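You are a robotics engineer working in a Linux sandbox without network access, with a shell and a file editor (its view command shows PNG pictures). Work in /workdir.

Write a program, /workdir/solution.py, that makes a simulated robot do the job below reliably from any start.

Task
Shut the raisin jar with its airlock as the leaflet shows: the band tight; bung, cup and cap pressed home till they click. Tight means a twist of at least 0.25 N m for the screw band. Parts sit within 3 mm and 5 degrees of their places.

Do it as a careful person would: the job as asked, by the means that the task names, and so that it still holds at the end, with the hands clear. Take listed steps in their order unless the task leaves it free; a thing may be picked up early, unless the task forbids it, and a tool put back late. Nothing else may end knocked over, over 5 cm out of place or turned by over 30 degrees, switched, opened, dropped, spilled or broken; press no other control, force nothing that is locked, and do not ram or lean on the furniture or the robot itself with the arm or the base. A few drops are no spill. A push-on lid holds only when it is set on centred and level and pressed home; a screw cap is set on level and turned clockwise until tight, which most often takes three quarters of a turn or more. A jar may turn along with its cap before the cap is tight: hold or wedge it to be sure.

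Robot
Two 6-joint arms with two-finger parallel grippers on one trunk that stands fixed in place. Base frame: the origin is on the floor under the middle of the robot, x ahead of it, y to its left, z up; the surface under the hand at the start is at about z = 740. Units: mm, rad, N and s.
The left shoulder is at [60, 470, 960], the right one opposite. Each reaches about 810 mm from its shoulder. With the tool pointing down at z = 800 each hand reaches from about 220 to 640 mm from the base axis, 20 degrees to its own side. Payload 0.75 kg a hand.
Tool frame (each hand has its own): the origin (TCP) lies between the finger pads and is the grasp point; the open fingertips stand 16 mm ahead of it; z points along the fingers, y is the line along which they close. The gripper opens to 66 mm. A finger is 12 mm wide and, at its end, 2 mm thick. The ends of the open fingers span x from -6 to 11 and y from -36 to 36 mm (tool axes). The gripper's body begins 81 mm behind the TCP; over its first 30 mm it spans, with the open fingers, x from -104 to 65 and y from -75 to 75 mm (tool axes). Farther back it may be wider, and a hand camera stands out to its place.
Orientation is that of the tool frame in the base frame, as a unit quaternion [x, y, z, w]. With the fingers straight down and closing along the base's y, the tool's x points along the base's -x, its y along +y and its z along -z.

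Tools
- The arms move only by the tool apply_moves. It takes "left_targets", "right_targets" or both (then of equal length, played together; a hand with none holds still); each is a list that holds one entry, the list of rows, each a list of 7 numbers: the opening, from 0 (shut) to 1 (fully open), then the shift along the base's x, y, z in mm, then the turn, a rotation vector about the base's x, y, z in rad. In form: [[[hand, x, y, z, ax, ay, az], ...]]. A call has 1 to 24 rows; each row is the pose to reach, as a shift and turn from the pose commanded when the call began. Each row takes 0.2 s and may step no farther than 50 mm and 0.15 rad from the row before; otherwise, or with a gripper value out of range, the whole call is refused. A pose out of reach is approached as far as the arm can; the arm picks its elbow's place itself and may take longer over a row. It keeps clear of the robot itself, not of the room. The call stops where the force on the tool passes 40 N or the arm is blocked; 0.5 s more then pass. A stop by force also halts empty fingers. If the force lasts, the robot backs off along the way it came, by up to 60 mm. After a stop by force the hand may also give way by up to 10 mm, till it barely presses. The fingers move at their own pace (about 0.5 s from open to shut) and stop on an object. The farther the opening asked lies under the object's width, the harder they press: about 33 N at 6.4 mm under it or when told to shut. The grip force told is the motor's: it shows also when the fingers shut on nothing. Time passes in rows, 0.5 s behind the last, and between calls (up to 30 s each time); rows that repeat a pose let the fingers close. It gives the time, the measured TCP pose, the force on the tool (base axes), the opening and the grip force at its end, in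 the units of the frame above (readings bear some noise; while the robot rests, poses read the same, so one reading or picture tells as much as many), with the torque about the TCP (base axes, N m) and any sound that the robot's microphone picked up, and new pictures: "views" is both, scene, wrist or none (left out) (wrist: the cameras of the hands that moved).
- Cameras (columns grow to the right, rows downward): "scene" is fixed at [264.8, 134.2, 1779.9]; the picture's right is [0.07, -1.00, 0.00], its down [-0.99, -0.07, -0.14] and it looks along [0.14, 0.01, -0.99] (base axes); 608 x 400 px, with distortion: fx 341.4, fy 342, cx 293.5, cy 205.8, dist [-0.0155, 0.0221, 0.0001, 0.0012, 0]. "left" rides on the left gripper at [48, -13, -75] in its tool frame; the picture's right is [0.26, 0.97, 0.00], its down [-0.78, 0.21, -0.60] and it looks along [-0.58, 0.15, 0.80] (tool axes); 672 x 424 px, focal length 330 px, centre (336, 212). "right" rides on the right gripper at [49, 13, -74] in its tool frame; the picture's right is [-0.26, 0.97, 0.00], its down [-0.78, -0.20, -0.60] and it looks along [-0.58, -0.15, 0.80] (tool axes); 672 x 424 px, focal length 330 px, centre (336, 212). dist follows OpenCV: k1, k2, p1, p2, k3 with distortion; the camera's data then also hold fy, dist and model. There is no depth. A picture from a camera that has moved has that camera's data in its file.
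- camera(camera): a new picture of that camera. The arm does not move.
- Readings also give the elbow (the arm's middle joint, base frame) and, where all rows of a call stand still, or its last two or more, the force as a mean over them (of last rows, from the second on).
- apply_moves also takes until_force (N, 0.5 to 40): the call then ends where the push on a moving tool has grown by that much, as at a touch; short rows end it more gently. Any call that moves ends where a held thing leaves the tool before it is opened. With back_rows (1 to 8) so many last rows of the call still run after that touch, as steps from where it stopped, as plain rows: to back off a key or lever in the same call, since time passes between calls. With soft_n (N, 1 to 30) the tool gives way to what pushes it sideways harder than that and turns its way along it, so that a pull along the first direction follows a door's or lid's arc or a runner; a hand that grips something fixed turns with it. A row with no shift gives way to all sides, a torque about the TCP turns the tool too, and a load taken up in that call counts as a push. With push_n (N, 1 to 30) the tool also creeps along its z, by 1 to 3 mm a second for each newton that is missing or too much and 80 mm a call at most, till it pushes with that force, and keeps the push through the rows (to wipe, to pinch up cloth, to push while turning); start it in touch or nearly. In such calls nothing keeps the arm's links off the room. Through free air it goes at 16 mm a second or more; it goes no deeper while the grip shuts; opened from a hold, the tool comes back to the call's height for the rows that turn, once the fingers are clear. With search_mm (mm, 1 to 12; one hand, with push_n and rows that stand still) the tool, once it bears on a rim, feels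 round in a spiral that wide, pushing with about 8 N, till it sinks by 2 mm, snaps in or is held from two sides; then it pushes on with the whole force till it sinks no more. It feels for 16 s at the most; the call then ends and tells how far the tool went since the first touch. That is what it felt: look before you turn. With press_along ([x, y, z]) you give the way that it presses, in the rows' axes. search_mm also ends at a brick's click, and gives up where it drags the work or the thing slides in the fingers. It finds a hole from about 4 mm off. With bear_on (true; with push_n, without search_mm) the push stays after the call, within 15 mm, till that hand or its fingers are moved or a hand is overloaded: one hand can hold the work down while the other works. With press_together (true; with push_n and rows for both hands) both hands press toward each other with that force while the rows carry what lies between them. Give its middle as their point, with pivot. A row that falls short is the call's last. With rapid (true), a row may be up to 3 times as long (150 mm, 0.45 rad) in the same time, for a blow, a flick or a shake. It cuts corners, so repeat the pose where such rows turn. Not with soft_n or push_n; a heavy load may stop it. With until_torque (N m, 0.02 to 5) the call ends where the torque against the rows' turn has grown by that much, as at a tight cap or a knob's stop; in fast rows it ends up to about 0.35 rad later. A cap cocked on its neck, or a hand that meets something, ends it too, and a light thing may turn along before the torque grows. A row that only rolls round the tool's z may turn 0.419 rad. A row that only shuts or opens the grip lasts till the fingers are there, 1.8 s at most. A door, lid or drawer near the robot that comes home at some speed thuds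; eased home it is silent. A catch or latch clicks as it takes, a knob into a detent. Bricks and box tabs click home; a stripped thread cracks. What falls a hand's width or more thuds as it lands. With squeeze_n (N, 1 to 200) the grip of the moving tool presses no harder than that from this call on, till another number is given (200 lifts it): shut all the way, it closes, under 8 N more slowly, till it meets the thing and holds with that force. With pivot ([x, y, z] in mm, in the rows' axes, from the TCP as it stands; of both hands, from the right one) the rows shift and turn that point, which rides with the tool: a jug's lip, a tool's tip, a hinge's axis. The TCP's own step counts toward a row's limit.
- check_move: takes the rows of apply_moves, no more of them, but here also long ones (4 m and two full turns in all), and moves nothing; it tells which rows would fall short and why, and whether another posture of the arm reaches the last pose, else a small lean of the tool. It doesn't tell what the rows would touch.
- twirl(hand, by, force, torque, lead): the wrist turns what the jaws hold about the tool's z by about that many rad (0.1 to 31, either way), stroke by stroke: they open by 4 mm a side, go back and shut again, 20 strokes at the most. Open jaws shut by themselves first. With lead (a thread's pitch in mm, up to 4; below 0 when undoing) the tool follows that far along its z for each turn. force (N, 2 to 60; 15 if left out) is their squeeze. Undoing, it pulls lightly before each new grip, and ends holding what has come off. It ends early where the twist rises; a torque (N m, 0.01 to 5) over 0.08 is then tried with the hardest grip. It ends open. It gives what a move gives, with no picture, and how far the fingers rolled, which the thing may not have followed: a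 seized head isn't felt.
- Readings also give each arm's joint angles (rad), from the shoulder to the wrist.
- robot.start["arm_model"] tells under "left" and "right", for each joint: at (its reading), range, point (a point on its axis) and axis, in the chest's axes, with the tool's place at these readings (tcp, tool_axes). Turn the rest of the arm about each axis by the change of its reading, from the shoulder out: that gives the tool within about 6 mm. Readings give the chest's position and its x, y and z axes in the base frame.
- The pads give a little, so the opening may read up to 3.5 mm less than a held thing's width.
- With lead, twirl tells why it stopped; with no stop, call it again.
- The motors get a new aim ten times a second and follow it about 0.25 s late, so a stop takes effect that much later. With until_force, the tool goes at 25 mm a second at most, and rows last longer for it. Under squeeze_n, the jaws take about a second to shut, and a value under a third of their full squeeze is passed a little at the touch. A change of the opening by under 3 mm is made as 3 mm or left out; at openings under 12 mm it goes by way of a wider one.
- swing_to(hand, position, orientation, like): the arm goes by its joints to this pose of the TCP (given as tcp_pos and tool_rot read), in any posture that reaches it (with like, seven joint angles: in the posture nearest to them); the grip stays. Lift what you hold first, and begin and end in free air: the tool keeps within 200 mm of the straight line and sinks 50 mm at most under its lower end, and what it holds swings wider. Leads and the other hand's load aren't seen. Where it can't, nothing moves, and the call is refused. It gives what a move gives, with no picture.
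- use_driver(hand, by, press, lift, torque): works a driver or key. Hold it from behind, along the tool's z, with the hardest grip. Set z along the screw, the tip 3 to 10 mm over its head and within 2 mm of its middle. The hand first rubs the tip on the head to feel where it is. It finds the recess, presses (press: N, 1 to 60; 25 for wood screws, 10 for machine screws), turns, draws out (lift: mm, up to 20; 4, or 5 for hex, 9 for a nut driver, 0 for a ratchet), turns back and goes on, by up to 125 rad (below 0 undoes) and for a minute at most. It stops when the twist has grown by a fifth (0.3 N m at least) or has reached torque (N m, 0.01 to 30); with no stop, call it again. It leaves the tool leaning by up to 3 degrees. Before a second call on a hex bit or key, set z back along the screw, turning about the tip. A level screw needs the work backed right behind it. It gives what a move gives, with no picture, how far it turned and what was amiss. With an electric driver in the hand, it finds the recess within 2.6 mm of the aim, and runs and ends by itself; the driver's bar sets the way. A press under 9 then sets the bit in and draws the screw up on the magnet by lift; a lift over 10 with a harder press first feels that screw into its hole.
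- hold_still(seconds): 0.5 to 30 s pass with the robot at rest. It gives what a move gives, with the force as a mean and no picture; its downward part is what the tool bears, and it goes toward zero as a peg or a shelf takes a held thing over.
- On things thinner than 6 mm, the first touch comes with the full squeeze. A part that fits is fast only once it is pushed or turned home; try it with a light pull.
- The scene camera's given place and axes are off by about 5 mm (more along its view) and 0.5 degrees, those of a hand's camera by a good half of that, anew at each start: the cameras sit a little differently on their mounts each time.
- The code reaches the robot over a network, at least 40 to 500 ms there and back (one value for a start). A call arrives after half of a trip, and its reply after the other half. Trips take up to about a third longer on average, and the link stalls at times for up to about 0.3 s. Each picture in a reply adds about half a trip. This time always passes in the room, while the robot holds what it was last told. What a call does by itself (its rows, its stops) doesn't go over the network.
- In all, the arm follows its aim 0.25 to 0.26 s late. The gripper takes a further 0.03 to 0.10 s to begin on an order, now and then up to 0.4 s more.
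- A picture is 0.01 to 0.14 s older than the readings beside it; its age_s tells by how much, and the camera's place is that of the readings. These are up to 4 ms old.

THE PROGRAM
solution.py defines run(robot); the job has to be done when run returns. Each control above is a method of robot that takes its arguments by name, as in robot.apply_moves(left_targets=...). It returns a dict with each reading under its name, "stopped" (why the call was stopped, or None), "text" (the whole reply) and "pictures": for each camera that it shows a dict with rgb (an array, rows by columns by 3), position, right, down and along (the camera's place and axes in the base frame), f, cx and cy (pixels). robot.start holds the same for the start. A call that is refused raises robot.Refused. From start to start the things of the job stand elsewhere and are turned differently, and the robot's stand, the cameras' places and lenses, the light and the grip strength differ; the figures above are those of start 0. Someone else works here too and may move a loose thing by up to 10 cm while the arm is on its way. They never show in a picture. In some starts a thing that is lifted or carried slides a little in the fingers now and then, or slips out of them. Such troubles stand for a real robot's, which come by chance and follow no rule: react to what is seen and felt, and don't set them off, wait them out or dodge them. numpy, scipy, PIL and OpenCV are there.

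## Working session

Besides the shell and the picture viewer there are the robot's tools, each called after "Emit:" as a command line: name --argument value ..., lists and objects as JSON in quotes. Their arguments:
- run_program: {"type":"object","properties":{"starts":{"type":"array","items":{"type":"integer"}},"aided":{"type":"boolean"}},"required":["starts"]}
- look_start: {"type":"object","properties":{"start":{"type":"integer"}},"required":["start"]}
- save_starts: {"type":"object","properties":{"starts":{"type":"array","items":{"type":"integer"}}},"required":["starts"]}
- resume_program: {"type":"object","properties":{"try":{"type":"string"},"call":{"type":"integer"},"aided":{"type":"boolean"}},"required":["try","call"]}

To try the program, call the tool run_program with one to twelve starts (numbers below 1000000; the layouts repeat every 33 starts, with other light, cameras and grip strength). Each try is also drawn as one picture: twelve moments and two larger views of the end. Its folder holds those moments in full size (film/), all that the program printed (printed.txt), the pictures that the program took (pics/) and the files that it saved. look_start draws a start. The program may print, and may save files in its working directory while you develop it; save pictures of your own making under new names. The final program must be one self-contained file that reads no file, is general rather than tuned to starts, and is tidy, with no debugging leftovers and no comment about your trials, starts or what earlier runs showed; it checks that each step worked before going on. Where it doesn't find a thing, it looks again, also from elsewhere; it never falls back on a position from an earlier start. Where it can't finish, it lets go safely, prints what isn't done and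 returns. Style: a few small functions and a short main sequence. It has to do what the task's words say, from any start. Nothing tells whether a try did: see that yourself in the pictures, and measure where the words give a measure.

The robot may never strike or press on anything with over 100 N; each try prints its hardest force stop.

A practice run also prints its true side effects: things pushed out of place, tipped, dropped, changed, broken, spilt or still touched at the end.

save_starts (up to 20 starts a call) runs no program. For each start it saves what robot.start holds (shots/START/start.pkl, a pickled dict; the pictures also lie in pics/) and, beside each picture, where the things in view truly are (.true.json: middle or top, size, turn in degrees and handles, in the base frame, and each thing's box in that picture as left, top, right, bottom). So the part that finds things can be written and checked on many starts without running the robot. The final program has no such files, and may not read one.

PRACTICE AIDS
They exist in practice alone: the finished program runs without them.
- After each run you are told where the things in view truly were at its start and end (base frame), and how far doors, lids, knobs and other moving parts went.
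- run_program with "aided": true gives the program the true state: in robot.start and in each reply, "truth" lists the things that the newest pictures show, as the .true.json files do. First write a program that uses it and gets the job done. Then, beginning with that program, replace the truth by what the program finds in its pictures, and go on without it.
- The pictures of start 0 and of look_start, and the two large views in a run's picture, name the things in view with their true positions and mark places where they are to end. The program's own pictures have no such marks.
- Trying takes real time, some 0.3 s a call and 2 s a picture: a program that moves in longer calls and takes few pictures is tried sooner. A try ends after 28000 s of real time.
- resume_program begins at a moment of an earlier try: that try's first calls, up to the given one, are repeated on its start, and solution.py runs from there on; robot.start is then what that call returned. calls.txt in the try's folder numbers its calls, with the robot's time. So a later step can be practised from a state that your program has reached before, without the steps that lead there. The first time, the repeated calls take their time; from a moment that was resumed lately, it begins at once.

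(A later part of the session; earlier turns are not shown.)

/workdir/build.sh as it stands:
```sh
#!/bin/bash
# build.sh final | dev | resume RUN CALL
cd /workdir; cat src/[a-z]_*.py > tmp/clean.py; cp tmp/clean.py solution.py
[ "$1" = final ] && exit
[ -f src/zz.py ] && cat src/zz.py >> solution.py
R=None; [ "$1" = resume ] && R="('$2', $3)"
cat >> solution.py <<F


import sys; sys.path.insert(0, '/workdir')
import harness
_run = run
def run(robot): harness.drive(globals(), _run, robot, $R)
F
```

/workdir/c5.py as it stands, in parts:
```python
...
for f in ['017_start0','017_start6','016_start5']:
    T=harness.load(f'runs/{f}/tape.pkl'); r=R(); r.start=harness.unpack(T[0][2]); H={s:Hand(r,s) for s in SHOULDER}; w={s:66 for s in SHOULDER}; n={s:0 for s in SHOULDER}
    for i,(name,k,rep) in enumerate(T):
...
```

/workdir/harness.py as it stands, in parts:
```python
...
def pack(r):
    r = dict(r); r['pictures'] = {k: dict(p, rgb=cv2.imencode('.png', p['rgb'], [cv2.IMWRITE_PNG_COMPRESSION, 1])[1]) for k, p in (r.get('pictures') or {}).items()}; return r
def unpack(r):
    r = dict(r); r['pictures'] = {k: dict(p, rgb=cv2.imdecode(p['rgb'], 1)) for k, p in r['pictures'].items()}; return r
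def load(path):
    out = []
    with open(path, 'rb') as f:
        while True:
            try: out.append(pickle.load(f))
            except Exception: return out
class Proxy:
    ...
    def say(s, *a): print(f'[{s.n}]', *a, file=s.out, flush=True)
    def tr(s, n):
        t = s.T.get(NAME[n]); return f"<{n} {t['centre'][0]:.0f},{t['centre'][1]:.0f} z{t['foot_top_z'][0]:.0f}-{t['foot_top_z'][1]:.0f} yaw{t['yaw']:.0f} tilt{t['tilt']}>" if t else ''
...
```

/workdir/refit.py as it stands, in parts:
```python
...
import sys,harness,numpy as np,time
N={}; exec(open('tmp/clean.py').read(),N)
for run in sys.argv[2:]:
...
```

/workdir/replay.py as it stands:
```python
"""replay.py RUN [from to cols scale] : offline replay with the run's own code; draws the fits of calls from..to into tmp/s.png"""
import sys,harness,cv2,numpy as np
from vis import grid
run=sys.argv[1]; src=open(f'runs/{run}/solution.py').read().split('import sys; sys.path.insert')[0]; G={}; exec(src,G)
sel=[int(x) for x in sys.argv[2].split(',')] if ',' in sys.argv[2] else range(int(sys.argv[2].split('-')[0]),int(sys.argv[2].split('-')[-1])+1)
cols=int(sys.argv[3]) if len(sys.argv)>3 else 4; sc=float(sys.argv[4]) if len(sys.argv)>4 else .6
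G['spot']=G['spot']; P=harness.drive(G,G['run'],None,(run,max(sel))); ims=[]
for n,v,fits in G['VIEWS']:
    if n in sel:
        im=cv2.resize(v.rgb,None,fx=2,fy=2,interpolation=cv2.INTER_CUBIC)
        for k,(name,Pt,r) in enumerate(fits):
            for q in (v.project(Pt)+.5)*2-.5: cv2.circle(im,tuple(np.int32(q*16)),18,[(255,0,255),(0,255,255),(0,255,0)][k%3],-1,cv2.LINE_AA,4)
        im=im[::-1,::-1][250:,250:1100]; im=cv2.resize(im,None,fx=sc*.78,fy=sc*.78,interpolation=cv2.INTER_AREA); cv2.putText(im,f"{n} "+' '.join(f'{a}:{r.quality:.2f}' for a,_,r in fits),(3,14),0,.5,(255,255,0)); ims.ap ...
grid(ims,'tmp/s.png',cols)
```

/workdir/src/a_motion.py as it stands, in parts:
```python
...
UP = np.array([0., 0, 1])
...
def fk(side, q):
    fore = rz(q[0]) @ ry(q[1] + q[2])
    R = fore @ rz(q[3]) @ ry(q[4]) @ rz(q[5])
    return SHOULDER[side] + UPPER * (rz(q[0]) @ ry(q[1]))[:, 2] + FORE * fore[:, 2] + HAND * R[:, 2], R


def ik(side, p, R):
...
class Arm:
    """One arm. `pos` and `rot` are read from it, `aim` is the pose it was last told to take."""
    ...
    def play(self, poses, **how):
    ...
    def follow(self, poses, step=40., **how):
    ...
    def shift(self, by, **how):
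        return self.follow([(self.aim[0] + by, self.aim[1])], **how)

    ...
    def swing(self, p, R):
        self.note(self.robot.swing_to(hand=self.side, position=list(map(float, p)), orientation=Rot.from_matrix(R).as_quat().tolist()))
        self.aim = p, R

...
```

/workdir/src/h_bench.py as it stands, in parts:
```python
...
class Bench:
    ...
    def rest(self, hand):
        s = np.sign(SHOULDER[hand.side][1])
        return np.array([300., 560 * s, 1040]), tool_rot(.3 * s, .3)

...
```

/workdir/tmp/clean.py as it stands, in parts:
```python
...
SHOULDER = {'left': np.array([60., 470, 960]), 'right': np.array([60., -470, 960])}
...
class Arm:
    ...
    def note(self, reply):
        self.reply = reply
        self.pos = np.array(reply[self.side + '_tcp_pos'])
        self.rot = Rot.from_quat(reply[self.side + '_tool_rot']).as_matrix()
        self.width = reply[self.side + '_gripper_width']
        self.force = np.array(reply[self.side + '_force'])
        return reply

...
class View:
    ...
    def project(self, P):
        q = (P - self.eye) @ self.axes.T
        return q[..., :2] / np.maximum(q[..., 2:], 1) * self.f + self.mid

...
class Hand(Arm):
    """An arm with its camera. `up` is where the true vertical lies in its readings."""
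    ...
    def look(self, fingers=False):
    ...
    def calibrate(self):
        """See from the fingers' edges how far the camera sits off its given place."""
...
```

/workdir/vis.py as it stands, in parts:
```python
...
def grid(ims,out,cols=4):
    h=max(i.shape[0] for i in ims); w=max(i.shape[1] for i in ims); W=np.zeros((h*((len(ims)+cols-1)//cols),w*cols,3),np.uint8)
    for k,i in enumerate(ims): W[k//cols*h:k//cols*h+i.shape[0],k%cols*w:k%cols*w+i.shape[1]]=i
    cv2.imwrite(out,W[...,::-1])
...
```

```bash
cd /workdir && cat > src/zz.py <<'E'
_settle = Arm.settle
def settle(self, p, R, *a, **k):
    P = self.robot
    if P.n < P.upto: return _settle(self, p, R, *a, **k)
    p = p + UP * 15
    for name, prof, run in (('fast', (1, 1, .4, 0), self.RUN_UP), ('slow', (1, 1, .75, .5, .33, .2, .11, .05, .015, 0), self.RUN_UP),
                            ('slower', (1, 1, *np.linspace(.9, 0, 18)), self.RUN_UP), ('slowbig', (1, 1, .8, .6, .45, .33, .23, .15, .09, .045, .015, 0), self.RUN_UP * [1.3, 1.3, 2.5, 1.3, 1.3, 1.3])):
        q = ik(self.side, p, R) - self.lag; E = []; Q = []; F = []
        for i in range(8):
            self.swing(*fk(self.side, q - run))
            self.play([fk(self.side, q - f * run) for f in prof]); E.append(self.pos - p); Q.append(ik(self.side, self.pos, self.rot) - q); F.append(self.force[1])
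        P.say(name, np.mean(E, 0), np.std(E, 0), 'q', np.mean(Q, 0) * 1e3, np.std(Q, 0) * 1e3, np.array(F))
        E = []; Q = []; F = []
        for i in range(8):
            self.follow([fk(self.side, q - f * run) for f in prof]); E.append(self.pos - p); Q.append(ik(self.side, self.pos, self.rot) - q); F.append(self.force[1])
        P.say(' noswing', np.mean(E, 0), np.std(E, 0), 'q', np.mean(Q, 0) * 1e3, np.std(Q, 0) * 1e3, np.array(F))
    raise harness.Done
Arm.settle = settle
E
./build.sh resume 018_start3 69
```

```text
(no output)
```

Emit:
resume_program --try "018_start3" --call 69

```text
start 3: the program ran to its end; ended at 347 s after 96 calls; force stops 0; side effects: yeast seal is still touched; picture: runs/019_start3/film.png
truly, at the start (base frame, mm): raisin jar middle [404.0, -46.0, 799.0], turned 1.0 degrees; stoneware weight middle [355.0, 179.0, 752.0], turned 122.0 degrees; jar seal middle [431.0, 90.0, 745.0], turned 4.0 degrees; lid disc middle [341.0, 95.0, 750.0], turned -16.0 degrees; airlock bell middle [318.0, -72.0, 755.0], turned -106.0 degrees; screw band middle [321.0, -152.0, 750.0], turned 81.0 degrees; bored bung middle [303.0, 12.0, 749.0], turned 176.0 degrees; airlock cup middle [501.0, -195.0, 756.0], turned -54.0 degrees; vent cap middle [552.0, 19.0, 746.0], turned -99.0 degrees; airlock block middle [490.0, -120.0, 750.0], turned -90.0 degrees; dried starter pack middle [285.0, 325.0, 748.0], turned -4.0 degrees; salt pack middle [395.0, 325.0, 748.0], turned 5.0 degrees; malt tin middle [495.0, 330.0, 748.0], turned -90.0 degrees; leaflet middle [717.0, 22.0, 873.0], turned -93.0 degrees
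truly, at the end (base frame, mm): raisin jar middle [403.0, -46.0, 799.0], turned 0.0 degrees; stoneware weight middle [404.0, -46.0, 844.0], turned 88.0 degrees; jar seal middle [403.0, -45.0, 879.0], turned -1.0 degrees; lid disc middle [341.0, 95.0, 750.0], turned -16.0 degrees; airlock bell middle [318.0, -72.0, 755.0], turned -106.0 degrees; screw band middle [321.0, -152.0, 750.0], turned 81.0 degrees; bored bung middle [303.0, 12.0, 749.0], turned 176.0 degrees; airlock cup middle [501.0, -195.0, 756.0], turned -54.0 degrees; vent cap middle [552.0, 19.0, 746.0], turned -99.0 degrees; airlock block middle [490.0, -120.0, 750.0], turned -90.0 degrees; leaflet middle [717.0, 22.0, 873.0], turned -93.0 degrees; mill deck middle [440.0, -543.0, 758.0], turned -90.0 degrees; deck rest middle [440.0, -543.0, 746.0], turned -90.0 degrees; notched side panel middle [564.0, -552.0, 783.0], turned -90.0 degrees; salt pack middle [395.0, 325.0, 748.0], turned 5.0 degrees; plain back panel middle [600.0, -552.0, 783.0], turned -90.0 degrees
truly, parts that move: brown mailer right front ear turns from 90 (shut) to 0 (open) degrees: -0 at the start, -0 to -0 on the way, -0 at the end; brown mailer front wall turns from 90 (shut) to 0 (open) degrees: 0 at the start, 0 to 0 on the way, 0 at the end; brown mailer right outer wall turns from 90 (shut) to 0 (open) degrees: -0 at the start, -0 to -0 on the way, -0 at the end; brown mailer right wall top turns from 90 (shut) to 0 (open) degrees: -0 at the start, -0 to -0 on the way, -0 at the end; brown mailer right inner wall turns from 90 (shut) to 0 (open) degrees: -0 at the start, -0 to -0 on the way, -0 at the end
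```

```bash
cd /workdir && tail -9 runs/019_start3/out.txt | cut -c1-230
```

```text
[85] fast [-1.3  1.2 -3.5] [0.6 0.7 2. ] q [-1.8 12.6  3.4 -2.6  4.7 -4.1] [ 1.5  4.6 11.6  2.2  7.5  2.6] [-0.7 -1.   1.5  6.2  0.  11.   6.5 -0.3]
[93]  noswing [-2.4  1.6 -3.5] [0.7 0.6 1.7] q [-2.6  5.9 16.4 -3.3 -1.2 -4.7] [ 1.1  5.1 11.4  1.9  8.1  1.2] [ 5.3  5.6 10.3  5.3 -3.4  2.9  7.5 -0.6]
[109] slow [-2.6  1.  -5.9] [0.7 0.7 1. ] q [-4.5 13.1 10.1 -0.   0.8 -6.2] [ 0.9  5.5 11.5  1.2  8.1  1.3] [-2.9 12.6  0.4 12.1  0.6 11.2 12.1  4. ]
[117]  noswing [-2.4  0.7 -6. ] [0.8 0.9 2.2] q [-4.1 13.7  9.4 -1.4 -0.5 -5.5] [1.1 3.3 9.7 1.7 5.5 2.1] [-4.2  6.8  5.2  0.  -1.1  5.6 -5.9 -4.4]
[133] slower [-2.6  0.6 -4.7] [0.5 0.5 1.8] q [-4.4 11.  10.5 -1.4 -0.4 -7. ] [0.9 5.8 9.7 2.6 7.9 2. ] [ 1.2 12.8 11.6 -3.9 -1.1  0.8 -1.1  0.3]
[141]  noswing [-2.5  1.  -5.5] [0.4 0.6 1. ] q [-4.6 12.  10.8  0.6  0.4 -7. ] [0.4 4.4 8.2 2.2 5.7 2.5] [14.   7.4  3.6  7.3 -2.3 12.7  3.2  4. ]
[157] slowbig [-2.7  1.1 -7. ] [0.4 0.9 1.5] q [-4.  11.4 16.9 -1.5 -4.5 -5.5] [0.9 2.2 6.3 1.4 4.2 1.3] [11.5 -4.5 -1.6 11.7  9.3 -6.5 -6.2  9.8]
[165]  noswing [-2.4  0.4 -5.2] [0.5 0.5 1. ] q [-4.5 11.3 11.8 -1.1 -3.  -6.7] [0.5 3.8 6.1 1.3 5.6 1. ] [ 4.7 -3.1  3.2 -2.8  5.9 -3.1 -3.2  4.7]
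[165] END <weight 404,-46 z832-855 yaw88 tilt0> <seal 403,-44 z867-878 yaw-2 tilt1> <disc 341,95 z740-761 yaw-16 tilt0> <band 321,-152 z740-761 yaw81 tilt0> <bung 303,12 z740-759 yaw176 tilt0> <bell 318,-72 z740-770 yaw-106 tilt0>
```

```bash
cd /workdir && python3 replay.py 018_start3 58,65,77,100 2 1.0 >/dev/null 2>&1
```

```text
(no output)
```

View /workdir/tmp/s.png

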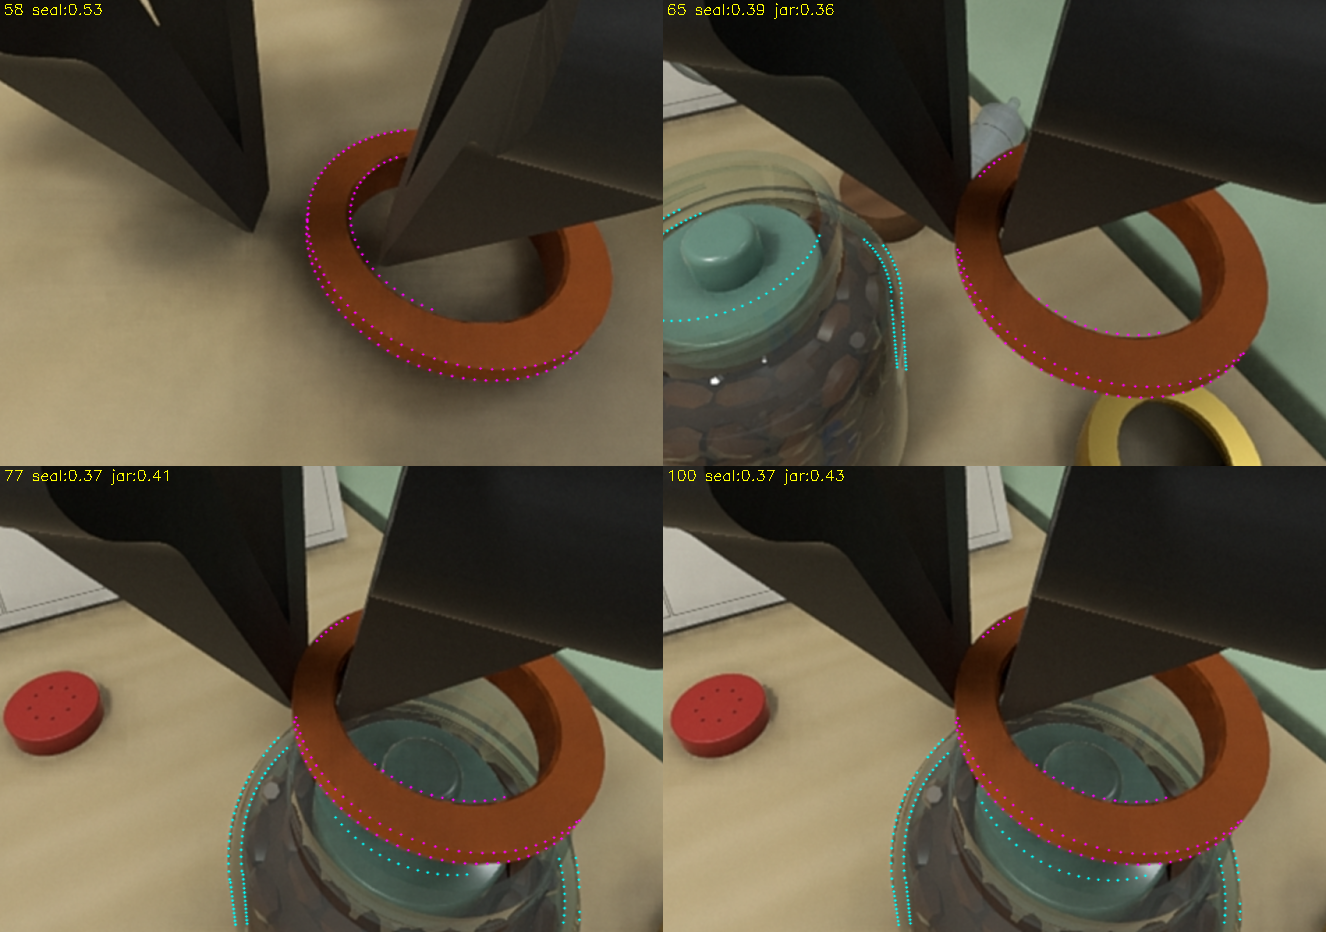

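```bash
cd /workdir && cat > c6.py <<'E'
import harness,sys
exec(open('tmp/clean.py').read())
from vis import grid
class R: pass
F2=np.array([[7.5,0,16],[-2.2,0,16],[-22.2,5.5,-41],[7.5,2.6,16],[15.2,18,-21],[-28.9,7.3,-60],[23.3,34.2,-60],[23.3,7.3,-60],[-28.9,34.2,-60]])
ims=[]
for f,calls in [('018_start3',(58,65,13,30)),('018_start0',(169,201))]:
    T=harness.load(f'runs/{f}/tape.pkl'); r=R(); r.start=harness.unpack(T[0][2]); H={s:Hand(r,s) for s in SHOULDER}; w={s:66 for s in SHOULDER}; want=list(calls)
    for i,(name,k,rep) in enumerate(T):
        for s in w: w[s]=rep.get(s+'_gripper_width',w[s])
        for s in SHOULDER:
            if s in rep['pictures'] and i:
                h=H[s]; h.width=w[s]; r.camera=lambda camera:harness.unpack(rep)
                if i<5: h.calibrate()
                elif any(i>=c for c in want):
                    want.remove(min(want)); v=h.look(True); im=np.uint8(255*(v.rgb/255.)**.6)
                    for sg in (1,-1):
                        P=((F2+[0,h.width/2,0])*[1,sg,1])@h.rot.T+h.pos
                        cv2.polylines(im,[cv2.convexHull(np.int32(v.project(P)))],True,(255,0,255),1)
                    im=im[::-1,::-1].copy(); cv2.putText(im,f'{s} {h.width}',(3,14),0,.5,(255,255,0)); ims.append(im)
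grid(ims,'tmp/s.png',2)
E
python3 c6.py
```

```text
(no output)
```

View /workdir/tmp/s.png

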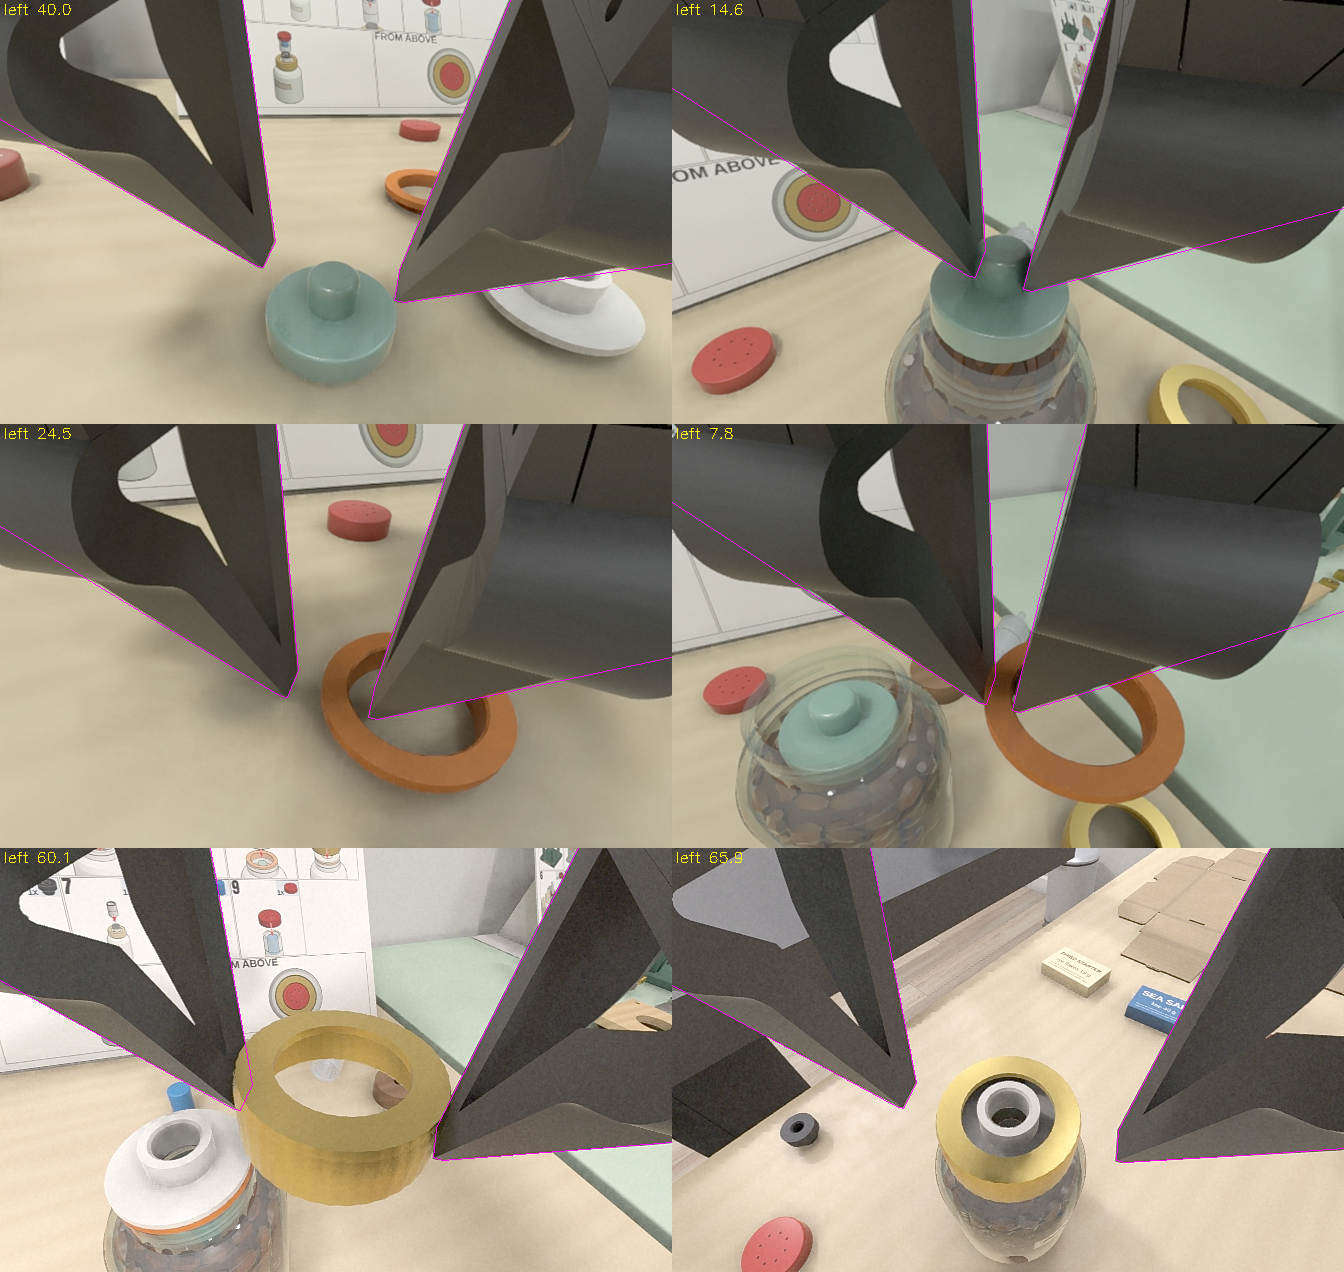

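```bash
cd /workdir && cat > src/zz.py <<'E'
_settle = Arm.settle
def settle(self, p, R, *a, **k):
    P = self.robot
    if P.n < P.upto: return _settle(self, p, R, *a, **k)
    Arm.settle = _settle; up = self.up
    for off in ((0, 0, 0), (2, -2, 0), (-3, 0, 0), (0, 3, 0), (-2, -2, 0)):
        self.swing(p + UP * 30, R)
        self.settle(p + off + 2 * up, R, 1, 3); self.look(); P.say('BEFORE', off, self.pos, P.tr('seal'), P.tr('jar'))
        r = self.play([self.aim] * 2, push_n=8, search_mm=5, press_along=list(-up))
        P.say(r['text'][r['text'].index('chest axes') + 62:][:500].replace('\n', ' | '))
        self.look(); P.say('AFTER', self.pos, P.tr('seal'), P.tr('jar'))
        self.shift(up * 25, step=8)
    raise harness.Done
Arm.settle = settle
E
./build.sh resume 018_start3 69
```

```text
(no output)
```

Emit:
resume_program --try "018_start3" --call 69

```text
start 3: the program ran to its end; ended at 240 s after 40 calls; force stops 0; side effects: yeast seal is still touched; picture: runs/020_start3/film.png
truly, at the start (base frame, mm): raisin jar middle [404.0, -46.0, 799.0], turned 1.0 degrees; stoneware weight middle [355.0, 179.0, 752.0], turned 122.0 degrees; jar seal middle [431.0, 90.0, 745.0], turned 4.0 degrees; lid disc middle [341.0, 95.0, 750.0], turned -16.0 degrees; airlock bell middle [318.0, -72.0, 755.0], turned -106.0 degrees; screw band middle [321.0, -152.0, 750.0], turned 81.0 degrees; bored bung middle [303.0, 12.0, 749.0], turned 176.0 degrees; airlock cup middle [501.0, -195.0, 756.0], turned -54.0 degrees; vent cap middle [552.0, 19.0, 746.0], turned -99.0 degrees; airlock block middle [490.0, -120.0, 750.0], turned -90.0 degrees; dried starter pack middle [285.0, 325.0, 748.0], turned -4.0 degrees; salt pack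 middle [395.0, 325.0, 748.0], turned 5.0 degrees; malt tin middle [495.0, 330.0, 748.0], turned -90.0 degrees; leaflet middle [717.0, 22.0, 873.0], turned -93.0 degrees
truly, at the end (base frame, mm): raisin jar middle [407.0, -40.0, 799.0], turned 0.0 degrees; stoneware weight middle [408.0, -42.0, 844.0], turned 90.0 degrees; jar seal middle [397.0, -43.0, 865.0], turned -4.0 degrees; lid disc middle [341.0, 95.0, 750.0], turned -16.0 degrees; airlock bell middle [318.0, -72.0, 755.0], turned -106.0 degrees; screw band middle [321.0, -152.0, 750.0], turned 81.0 degrees; bored bung middle [303.0, 12.0, 749.0], turned 176.0 degrees; airlock cup middle [501.0, -195.0, 756.0], turned -54.0 degrees; vent cap middle [552.0, 19.0, 746.0], turned -99.0 degrees; airlock block middle [490.0, -120.0, 750.0], turned -90.0 degrees; leaflet middle [717.0, 22.0, 873.0], turned -93.0 degrees; mill deck middle [440.0, -543.0, 758.0], turned -90.0 degrees; deck rest middle [440.0, -543.0, 746.0], turned -90.0 degrees; notched side panel middle [564.0, -552.0, 783.0], turned -90.0 degrees; salt pack middle [395.0, 325.0, 748.0], turned 5.0 degrees; malt tin middle [495.0, 330.0, 748.0], turned -90.0 degrees
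```

```bash
cd /workdir && sed -n '/BEFORE/,$p' runs/020_start3/out.txt | grep -v "settle t" | cut -c1-420
```

```text
[74] BEFORE (0, 0, 0) [419.8 -33.6 887. ] <seal 403,-44 z867-878 yaw-2 tilt1> <jar 403,-46 z740-858 yaw0 tilt0>
[75]   settle/g t133.0 [418.9 -30.  871.3] aim [418.9 -30.  871.3] F [ 0.5 -0.4  0.8] T [0.08, -0.06, 0.01] w7.8 q5 0.16 {'push_n': 8, 'search_mm': 5, 'press_along': [np.float64(-0.0561638882418543), np.float64(-0.028663519225080054), np.float64(-0.9980100301716361)]} stopped in row 2 (left hand): it sank and bears again, or is held from two sides; the comm {'the left tool went since the first touch': [-2.0, 3.9, -5.
[75] , 0.0001, 1.0]] | stopped in row 2 (left hand): it sank and bears again, or is held from two sides; the commanded pose is now the measured one
[76] AFTER [418.8 -30.  871.4] <seal 403,-44 z867-878 yaw-2 tilt1> <jar 403,-46 z740-858 yaw0 tilt0>
[82] BEFORE (2, -2, 0) [420.4 -34.4 878.9] <seal 403,-44 z867-878 yaw-2 tilt1> <jar 403,-46 z740-858 yaw0 tilt0>
[83]   settle/g t159.1 [425.9 -38.6 878.5] aim [423.  -35.5 896. ] F [ 3.2 -3.4 13.9] T [0.27, 0.23, -0.12] w7.8 q5 0.12 {'push_n': 8, 'search_mm': 5, 'press_along': [np.float64(-0.0561638882418543), np.float64(-0.028663519225080054), np.float64(-0.9980100301716361)]}  {'the left tool went since the first touch': [3.4, -2.9, 1.3]}
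[83] , 0.0001, 1.0]]
[84] AFTER [425.6 -38.5 878.6] <seal 403,-44 z867-878 yaw-2 tilt1> <jar 403,-46 z740-858 yaw0 tilt0>
[90] BEFORE (-3, 0, 0) [416.9 -33.6 886.2] <seal 403,-44 z867-878 yaw-2 tilt1> <jar 403,-46 z740-858 yaw0 tilt0>
[91]   settle/g t185.0 [412.5 -30.2 873.6] aim [421.3 -34.4 895.3] F [-3.   7.   8.7] T [0.01, 0.08, 0.06] w8.1 q5 0.18 {'push_n': 8, 'search_mm': 5, 'press_along': [np.float64(-0.0561638882418543), np.float64(-0.028663519225080054), np.float64(-0.9980100301716361)]}  {'the left tool went since the first touch': [-4.6, 3.0, -3.4]}
[91] ]
[92] AFTER [412.4 -30.3 873.8] <seal 403,-44 z867-878 yaw-2 tilt1> <jar 403,-46 z740-858 yaw0 tilt0>
[98] BEFORE (0, 3, 0) [420.8 -29.3 883.8] <seal 403,-44 z867-878 yaw-2 tilt1> <jar 403,-46 z740-858 yaw0 tilt0>
[99]   settle/g t210.9 [417.6 -26.1 876.8] aim [425.  -30.4 893.2] F [ 8.9 -9.1 10.2] T [0.14, 0.04, 0.02] w7.8 q5 0.16 {'push_n': 8, 'search_mm': 5, 'press_along': [np.float64(-0.0561638882418543), np.float64(-0.028663519225080054), np.float64(-0.9980100301716361)]}  {'the left tool went since the first touch': [-4.0, 3.7, 0.1]}
[99] ]
[100] AFTER [417.2 -26.2 877.1] <seal 403,-44 z867-878 yaw-2 tilt1> <jar 403,-46 z740-858 yaw0 tilt0>
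[106] BEFORE (-2, -2, 0) [416.6 -34.4 885.1] <seal 403,-44 z867-878 yaw-2 tilt1> <jar 403,-46 z740-858 yaw0 tilt0>
[107]   settle/g t237.6 [417.9 -33.6 870.7] aim [419.7 -34.7 898.8] F [ 1.4  0.3 10.8] T [0.01, 0.22, 0.06] w8.7 q5 0.13 {'push_n': 8, 'search_mm': 5, 'press_along': [np.float64(-0.0561638882418543), np.float64(-0.028663519225080054), np.float64(-0.9980100301716361)]}  {'the left tool went since the first touch': [-1.0, 3.0, -5.9]}
[107] 0, 1.0]]
[108] AFTER [417.9 -34.1 871. ] <seal 403,-44 z867-878 yaw-2 tilt1> <jar 403,-46 z740-858 yaw0 tilt0>
[109] END <weight 404,-46 z832-855 yaw88 tilt0> <seal 403,-44 z867-878 yaw-2 tilt1> <disc 341,95 z740-761 yaw-16 tilt0> <band 321,-152 z740-761 yaw81 tilt0> <bung 303,12 z740-759 yaw176 tilt0> <bell 318,-72 z740-770 yaw-106 tilt0> <cap 552,19 z740-752 yaw-99 tilt0> <block 490,-120 z740-760 yaw-90 tilt0> <cup 501,-195 z740-772 yaw-54 tilt90> <jar 403,-46 z740-858 yaw0 tilt0>
```

```bash
cd /workdir && rm src/zz.py; python3 - <<'E'
import cv2,numpy as np
ims=[cv2.imread(f)[::-1,::-1] for f in ('runs/018_start6/pics/077_left.png','runs/018_start5/pics/032_left.png')]
cv2.imwrite('tmp/s.png',np.hstack(ims))
E
ls runs/018_start6/pics | head -50 | tr '\n' ' '
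```

```text
000_left.json 000_left.png 000_right.json 000_right.png 000_scene.json 000_scene.png 002_left.json 002_left.png 004_right.json 004_right.png 005_scene.json 005_scene.png 006_scene.json 006_scene.png 011_left.json 011_left.png 013_left.json 013_left.png 015_left.json 015_left.png 018_left.json 018_left.png 024_left.json 024_left.png 026_left.json 026_left.png 029_left.json 029_left.png 033_left.json 033_left.png 038_left.json 038_left.png 044_left.json 044_left.png 049_scene.json 049_scene.png 054_left.json 054_left.png 056_left.json 056_left.png 058_left.json 058_left.png 061_left.json 061_left.png 067_left.json 067_left.png 069_left.json 069_left.png 072_left.json 072_left.png [ WARN:0@0.006] global loadsave.cpp:275 findDecoder imread_('runs/018_start6/pics/077_left.png'): can't open/read file: check file path/integrity
Traceback (most recent call last):
  File "<stdin>", line 2, in <module>
TypeError: 'NoneType' object is not subscriptable
```

View /workdir/tmp/s.png

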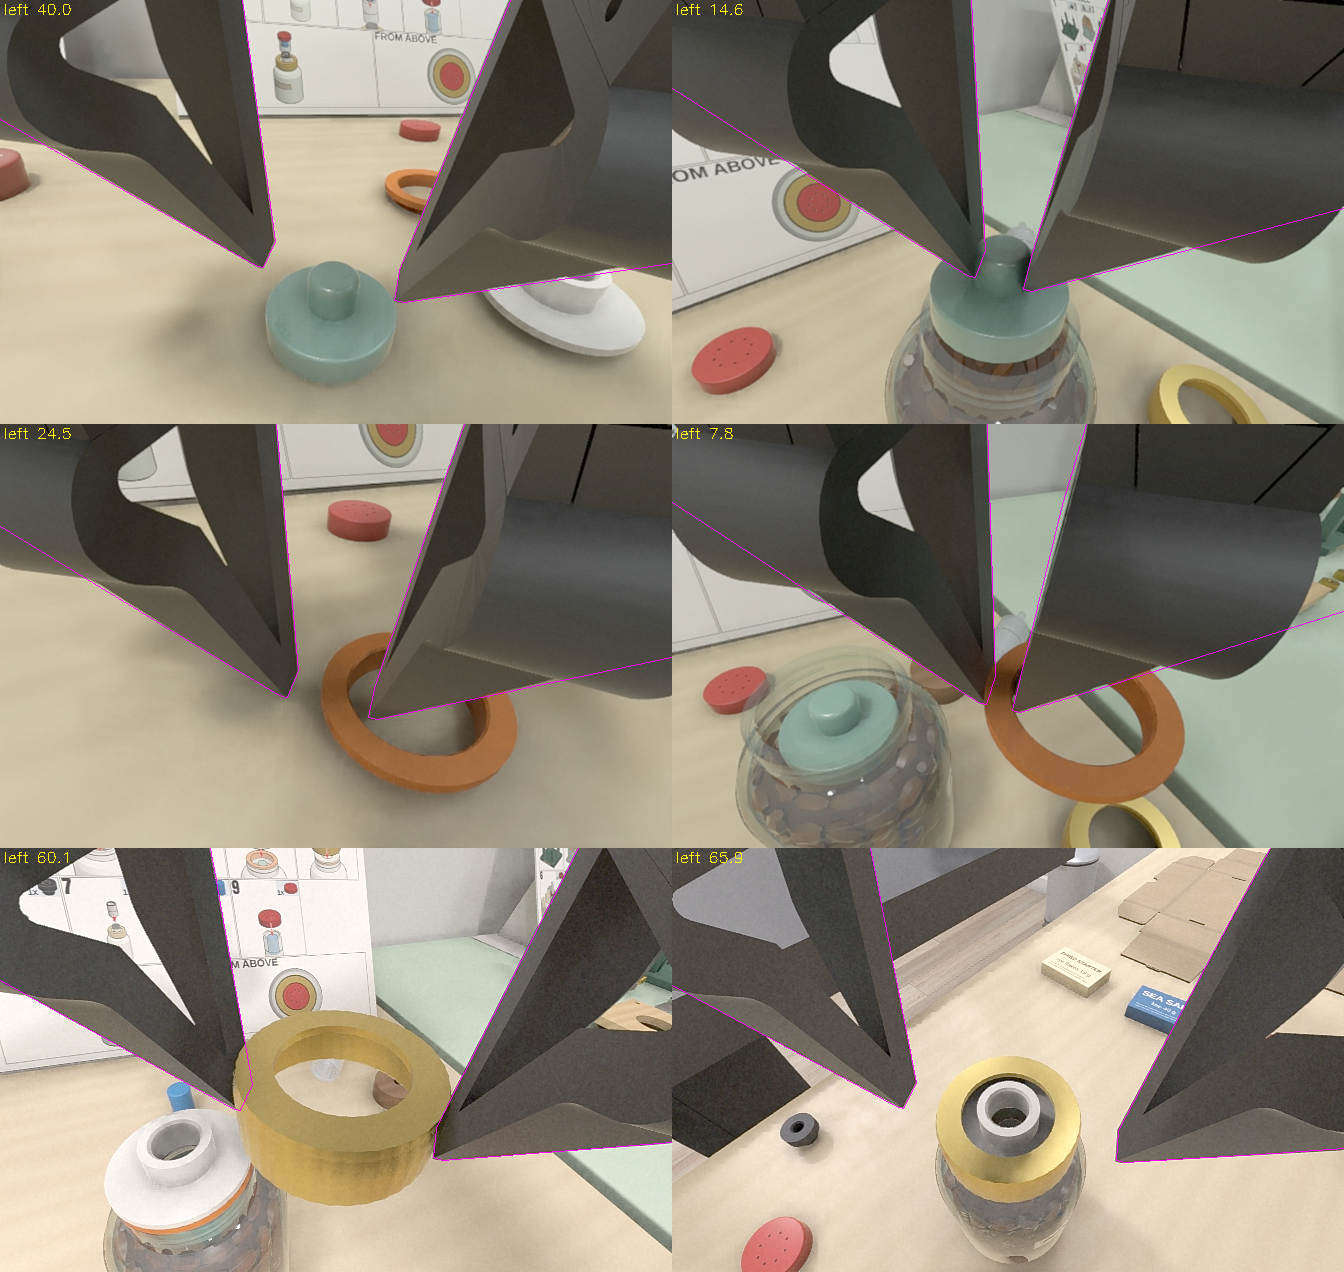

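```bash
cd /workdir && python3 - <<'E'
import cv2,numpy as np
ims=[cv2.imread(f)[::-1,::-1] for f in ('runs/018_start6/pics/078_left.png','runs/018_start5/pics/033_left.png')]
cv2.imwrite('tmp/s2.png',cv2.resize(np.hstack(ims),None,fx=.8,fy=.8))
E
```

```text
[ WARN:0@0.006] global loadsave.cpp:275 findDecoder imread_('runs/018_start6/pics/078_left.png'): can't open/read file: check file path/integrity
Traceback (most recent call last):
  File "<stdin>", line 2, in <module>
TypeError: 'NoneType' object is not subscriptable
```

View /workdir/tmp/s2.png

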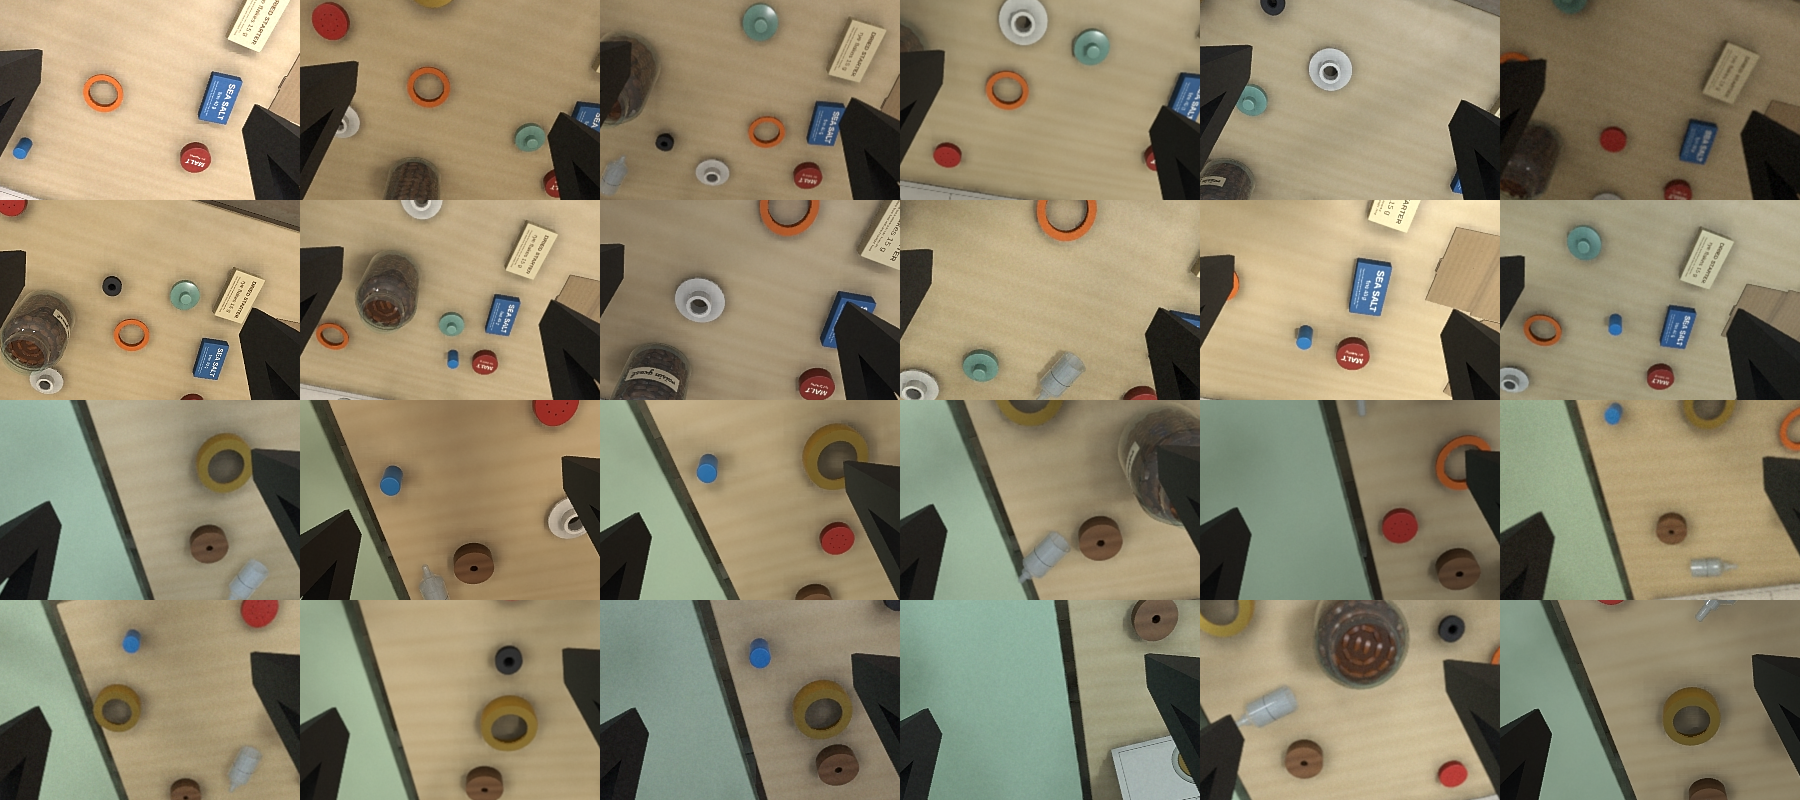

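```bash
cd /workdir && cat > pic.py <<'E'
"""pic.py RUN:call,call ... [cols scale] -> tmp/s.png"""
import sys,harness,cv2,numpy as np
from vis import grid
ims=[]; rest=[a for a in sys.argv[1:] if ':' not in a]; cols=int(rest[0]) if rest else 2; sc=float(rest[1]) if len(rest)>1 else .8
for a in sys.argv[1:]:
    if ':' in a:
        run,c=a.split(':'); T=harness.load(f'runs/{run}/tape.pkl')
        for i in map(int,c.split(',')):
            while not T[i][2]['pictures']: i+=1
            k,p=next(iter(harness.unpack(T[i][2])['pictures'].items())); im=cv2.resize(p['rgb'] if k=='scene' else p['rgb'][::-1,::-1],(int(672*sc),int(424*sc)),interpolation=cv2.INTER_AREA); cv2.putText(im,f'{run} {i}',(3,14),0,.5,(255,255,0)); ims.append(im)
grid(ims,'tmp/s.png',cols); print('ok')
E
python3 pic.py 018_start6:78 018_start5:33 2 .8
```

```text
ok
```

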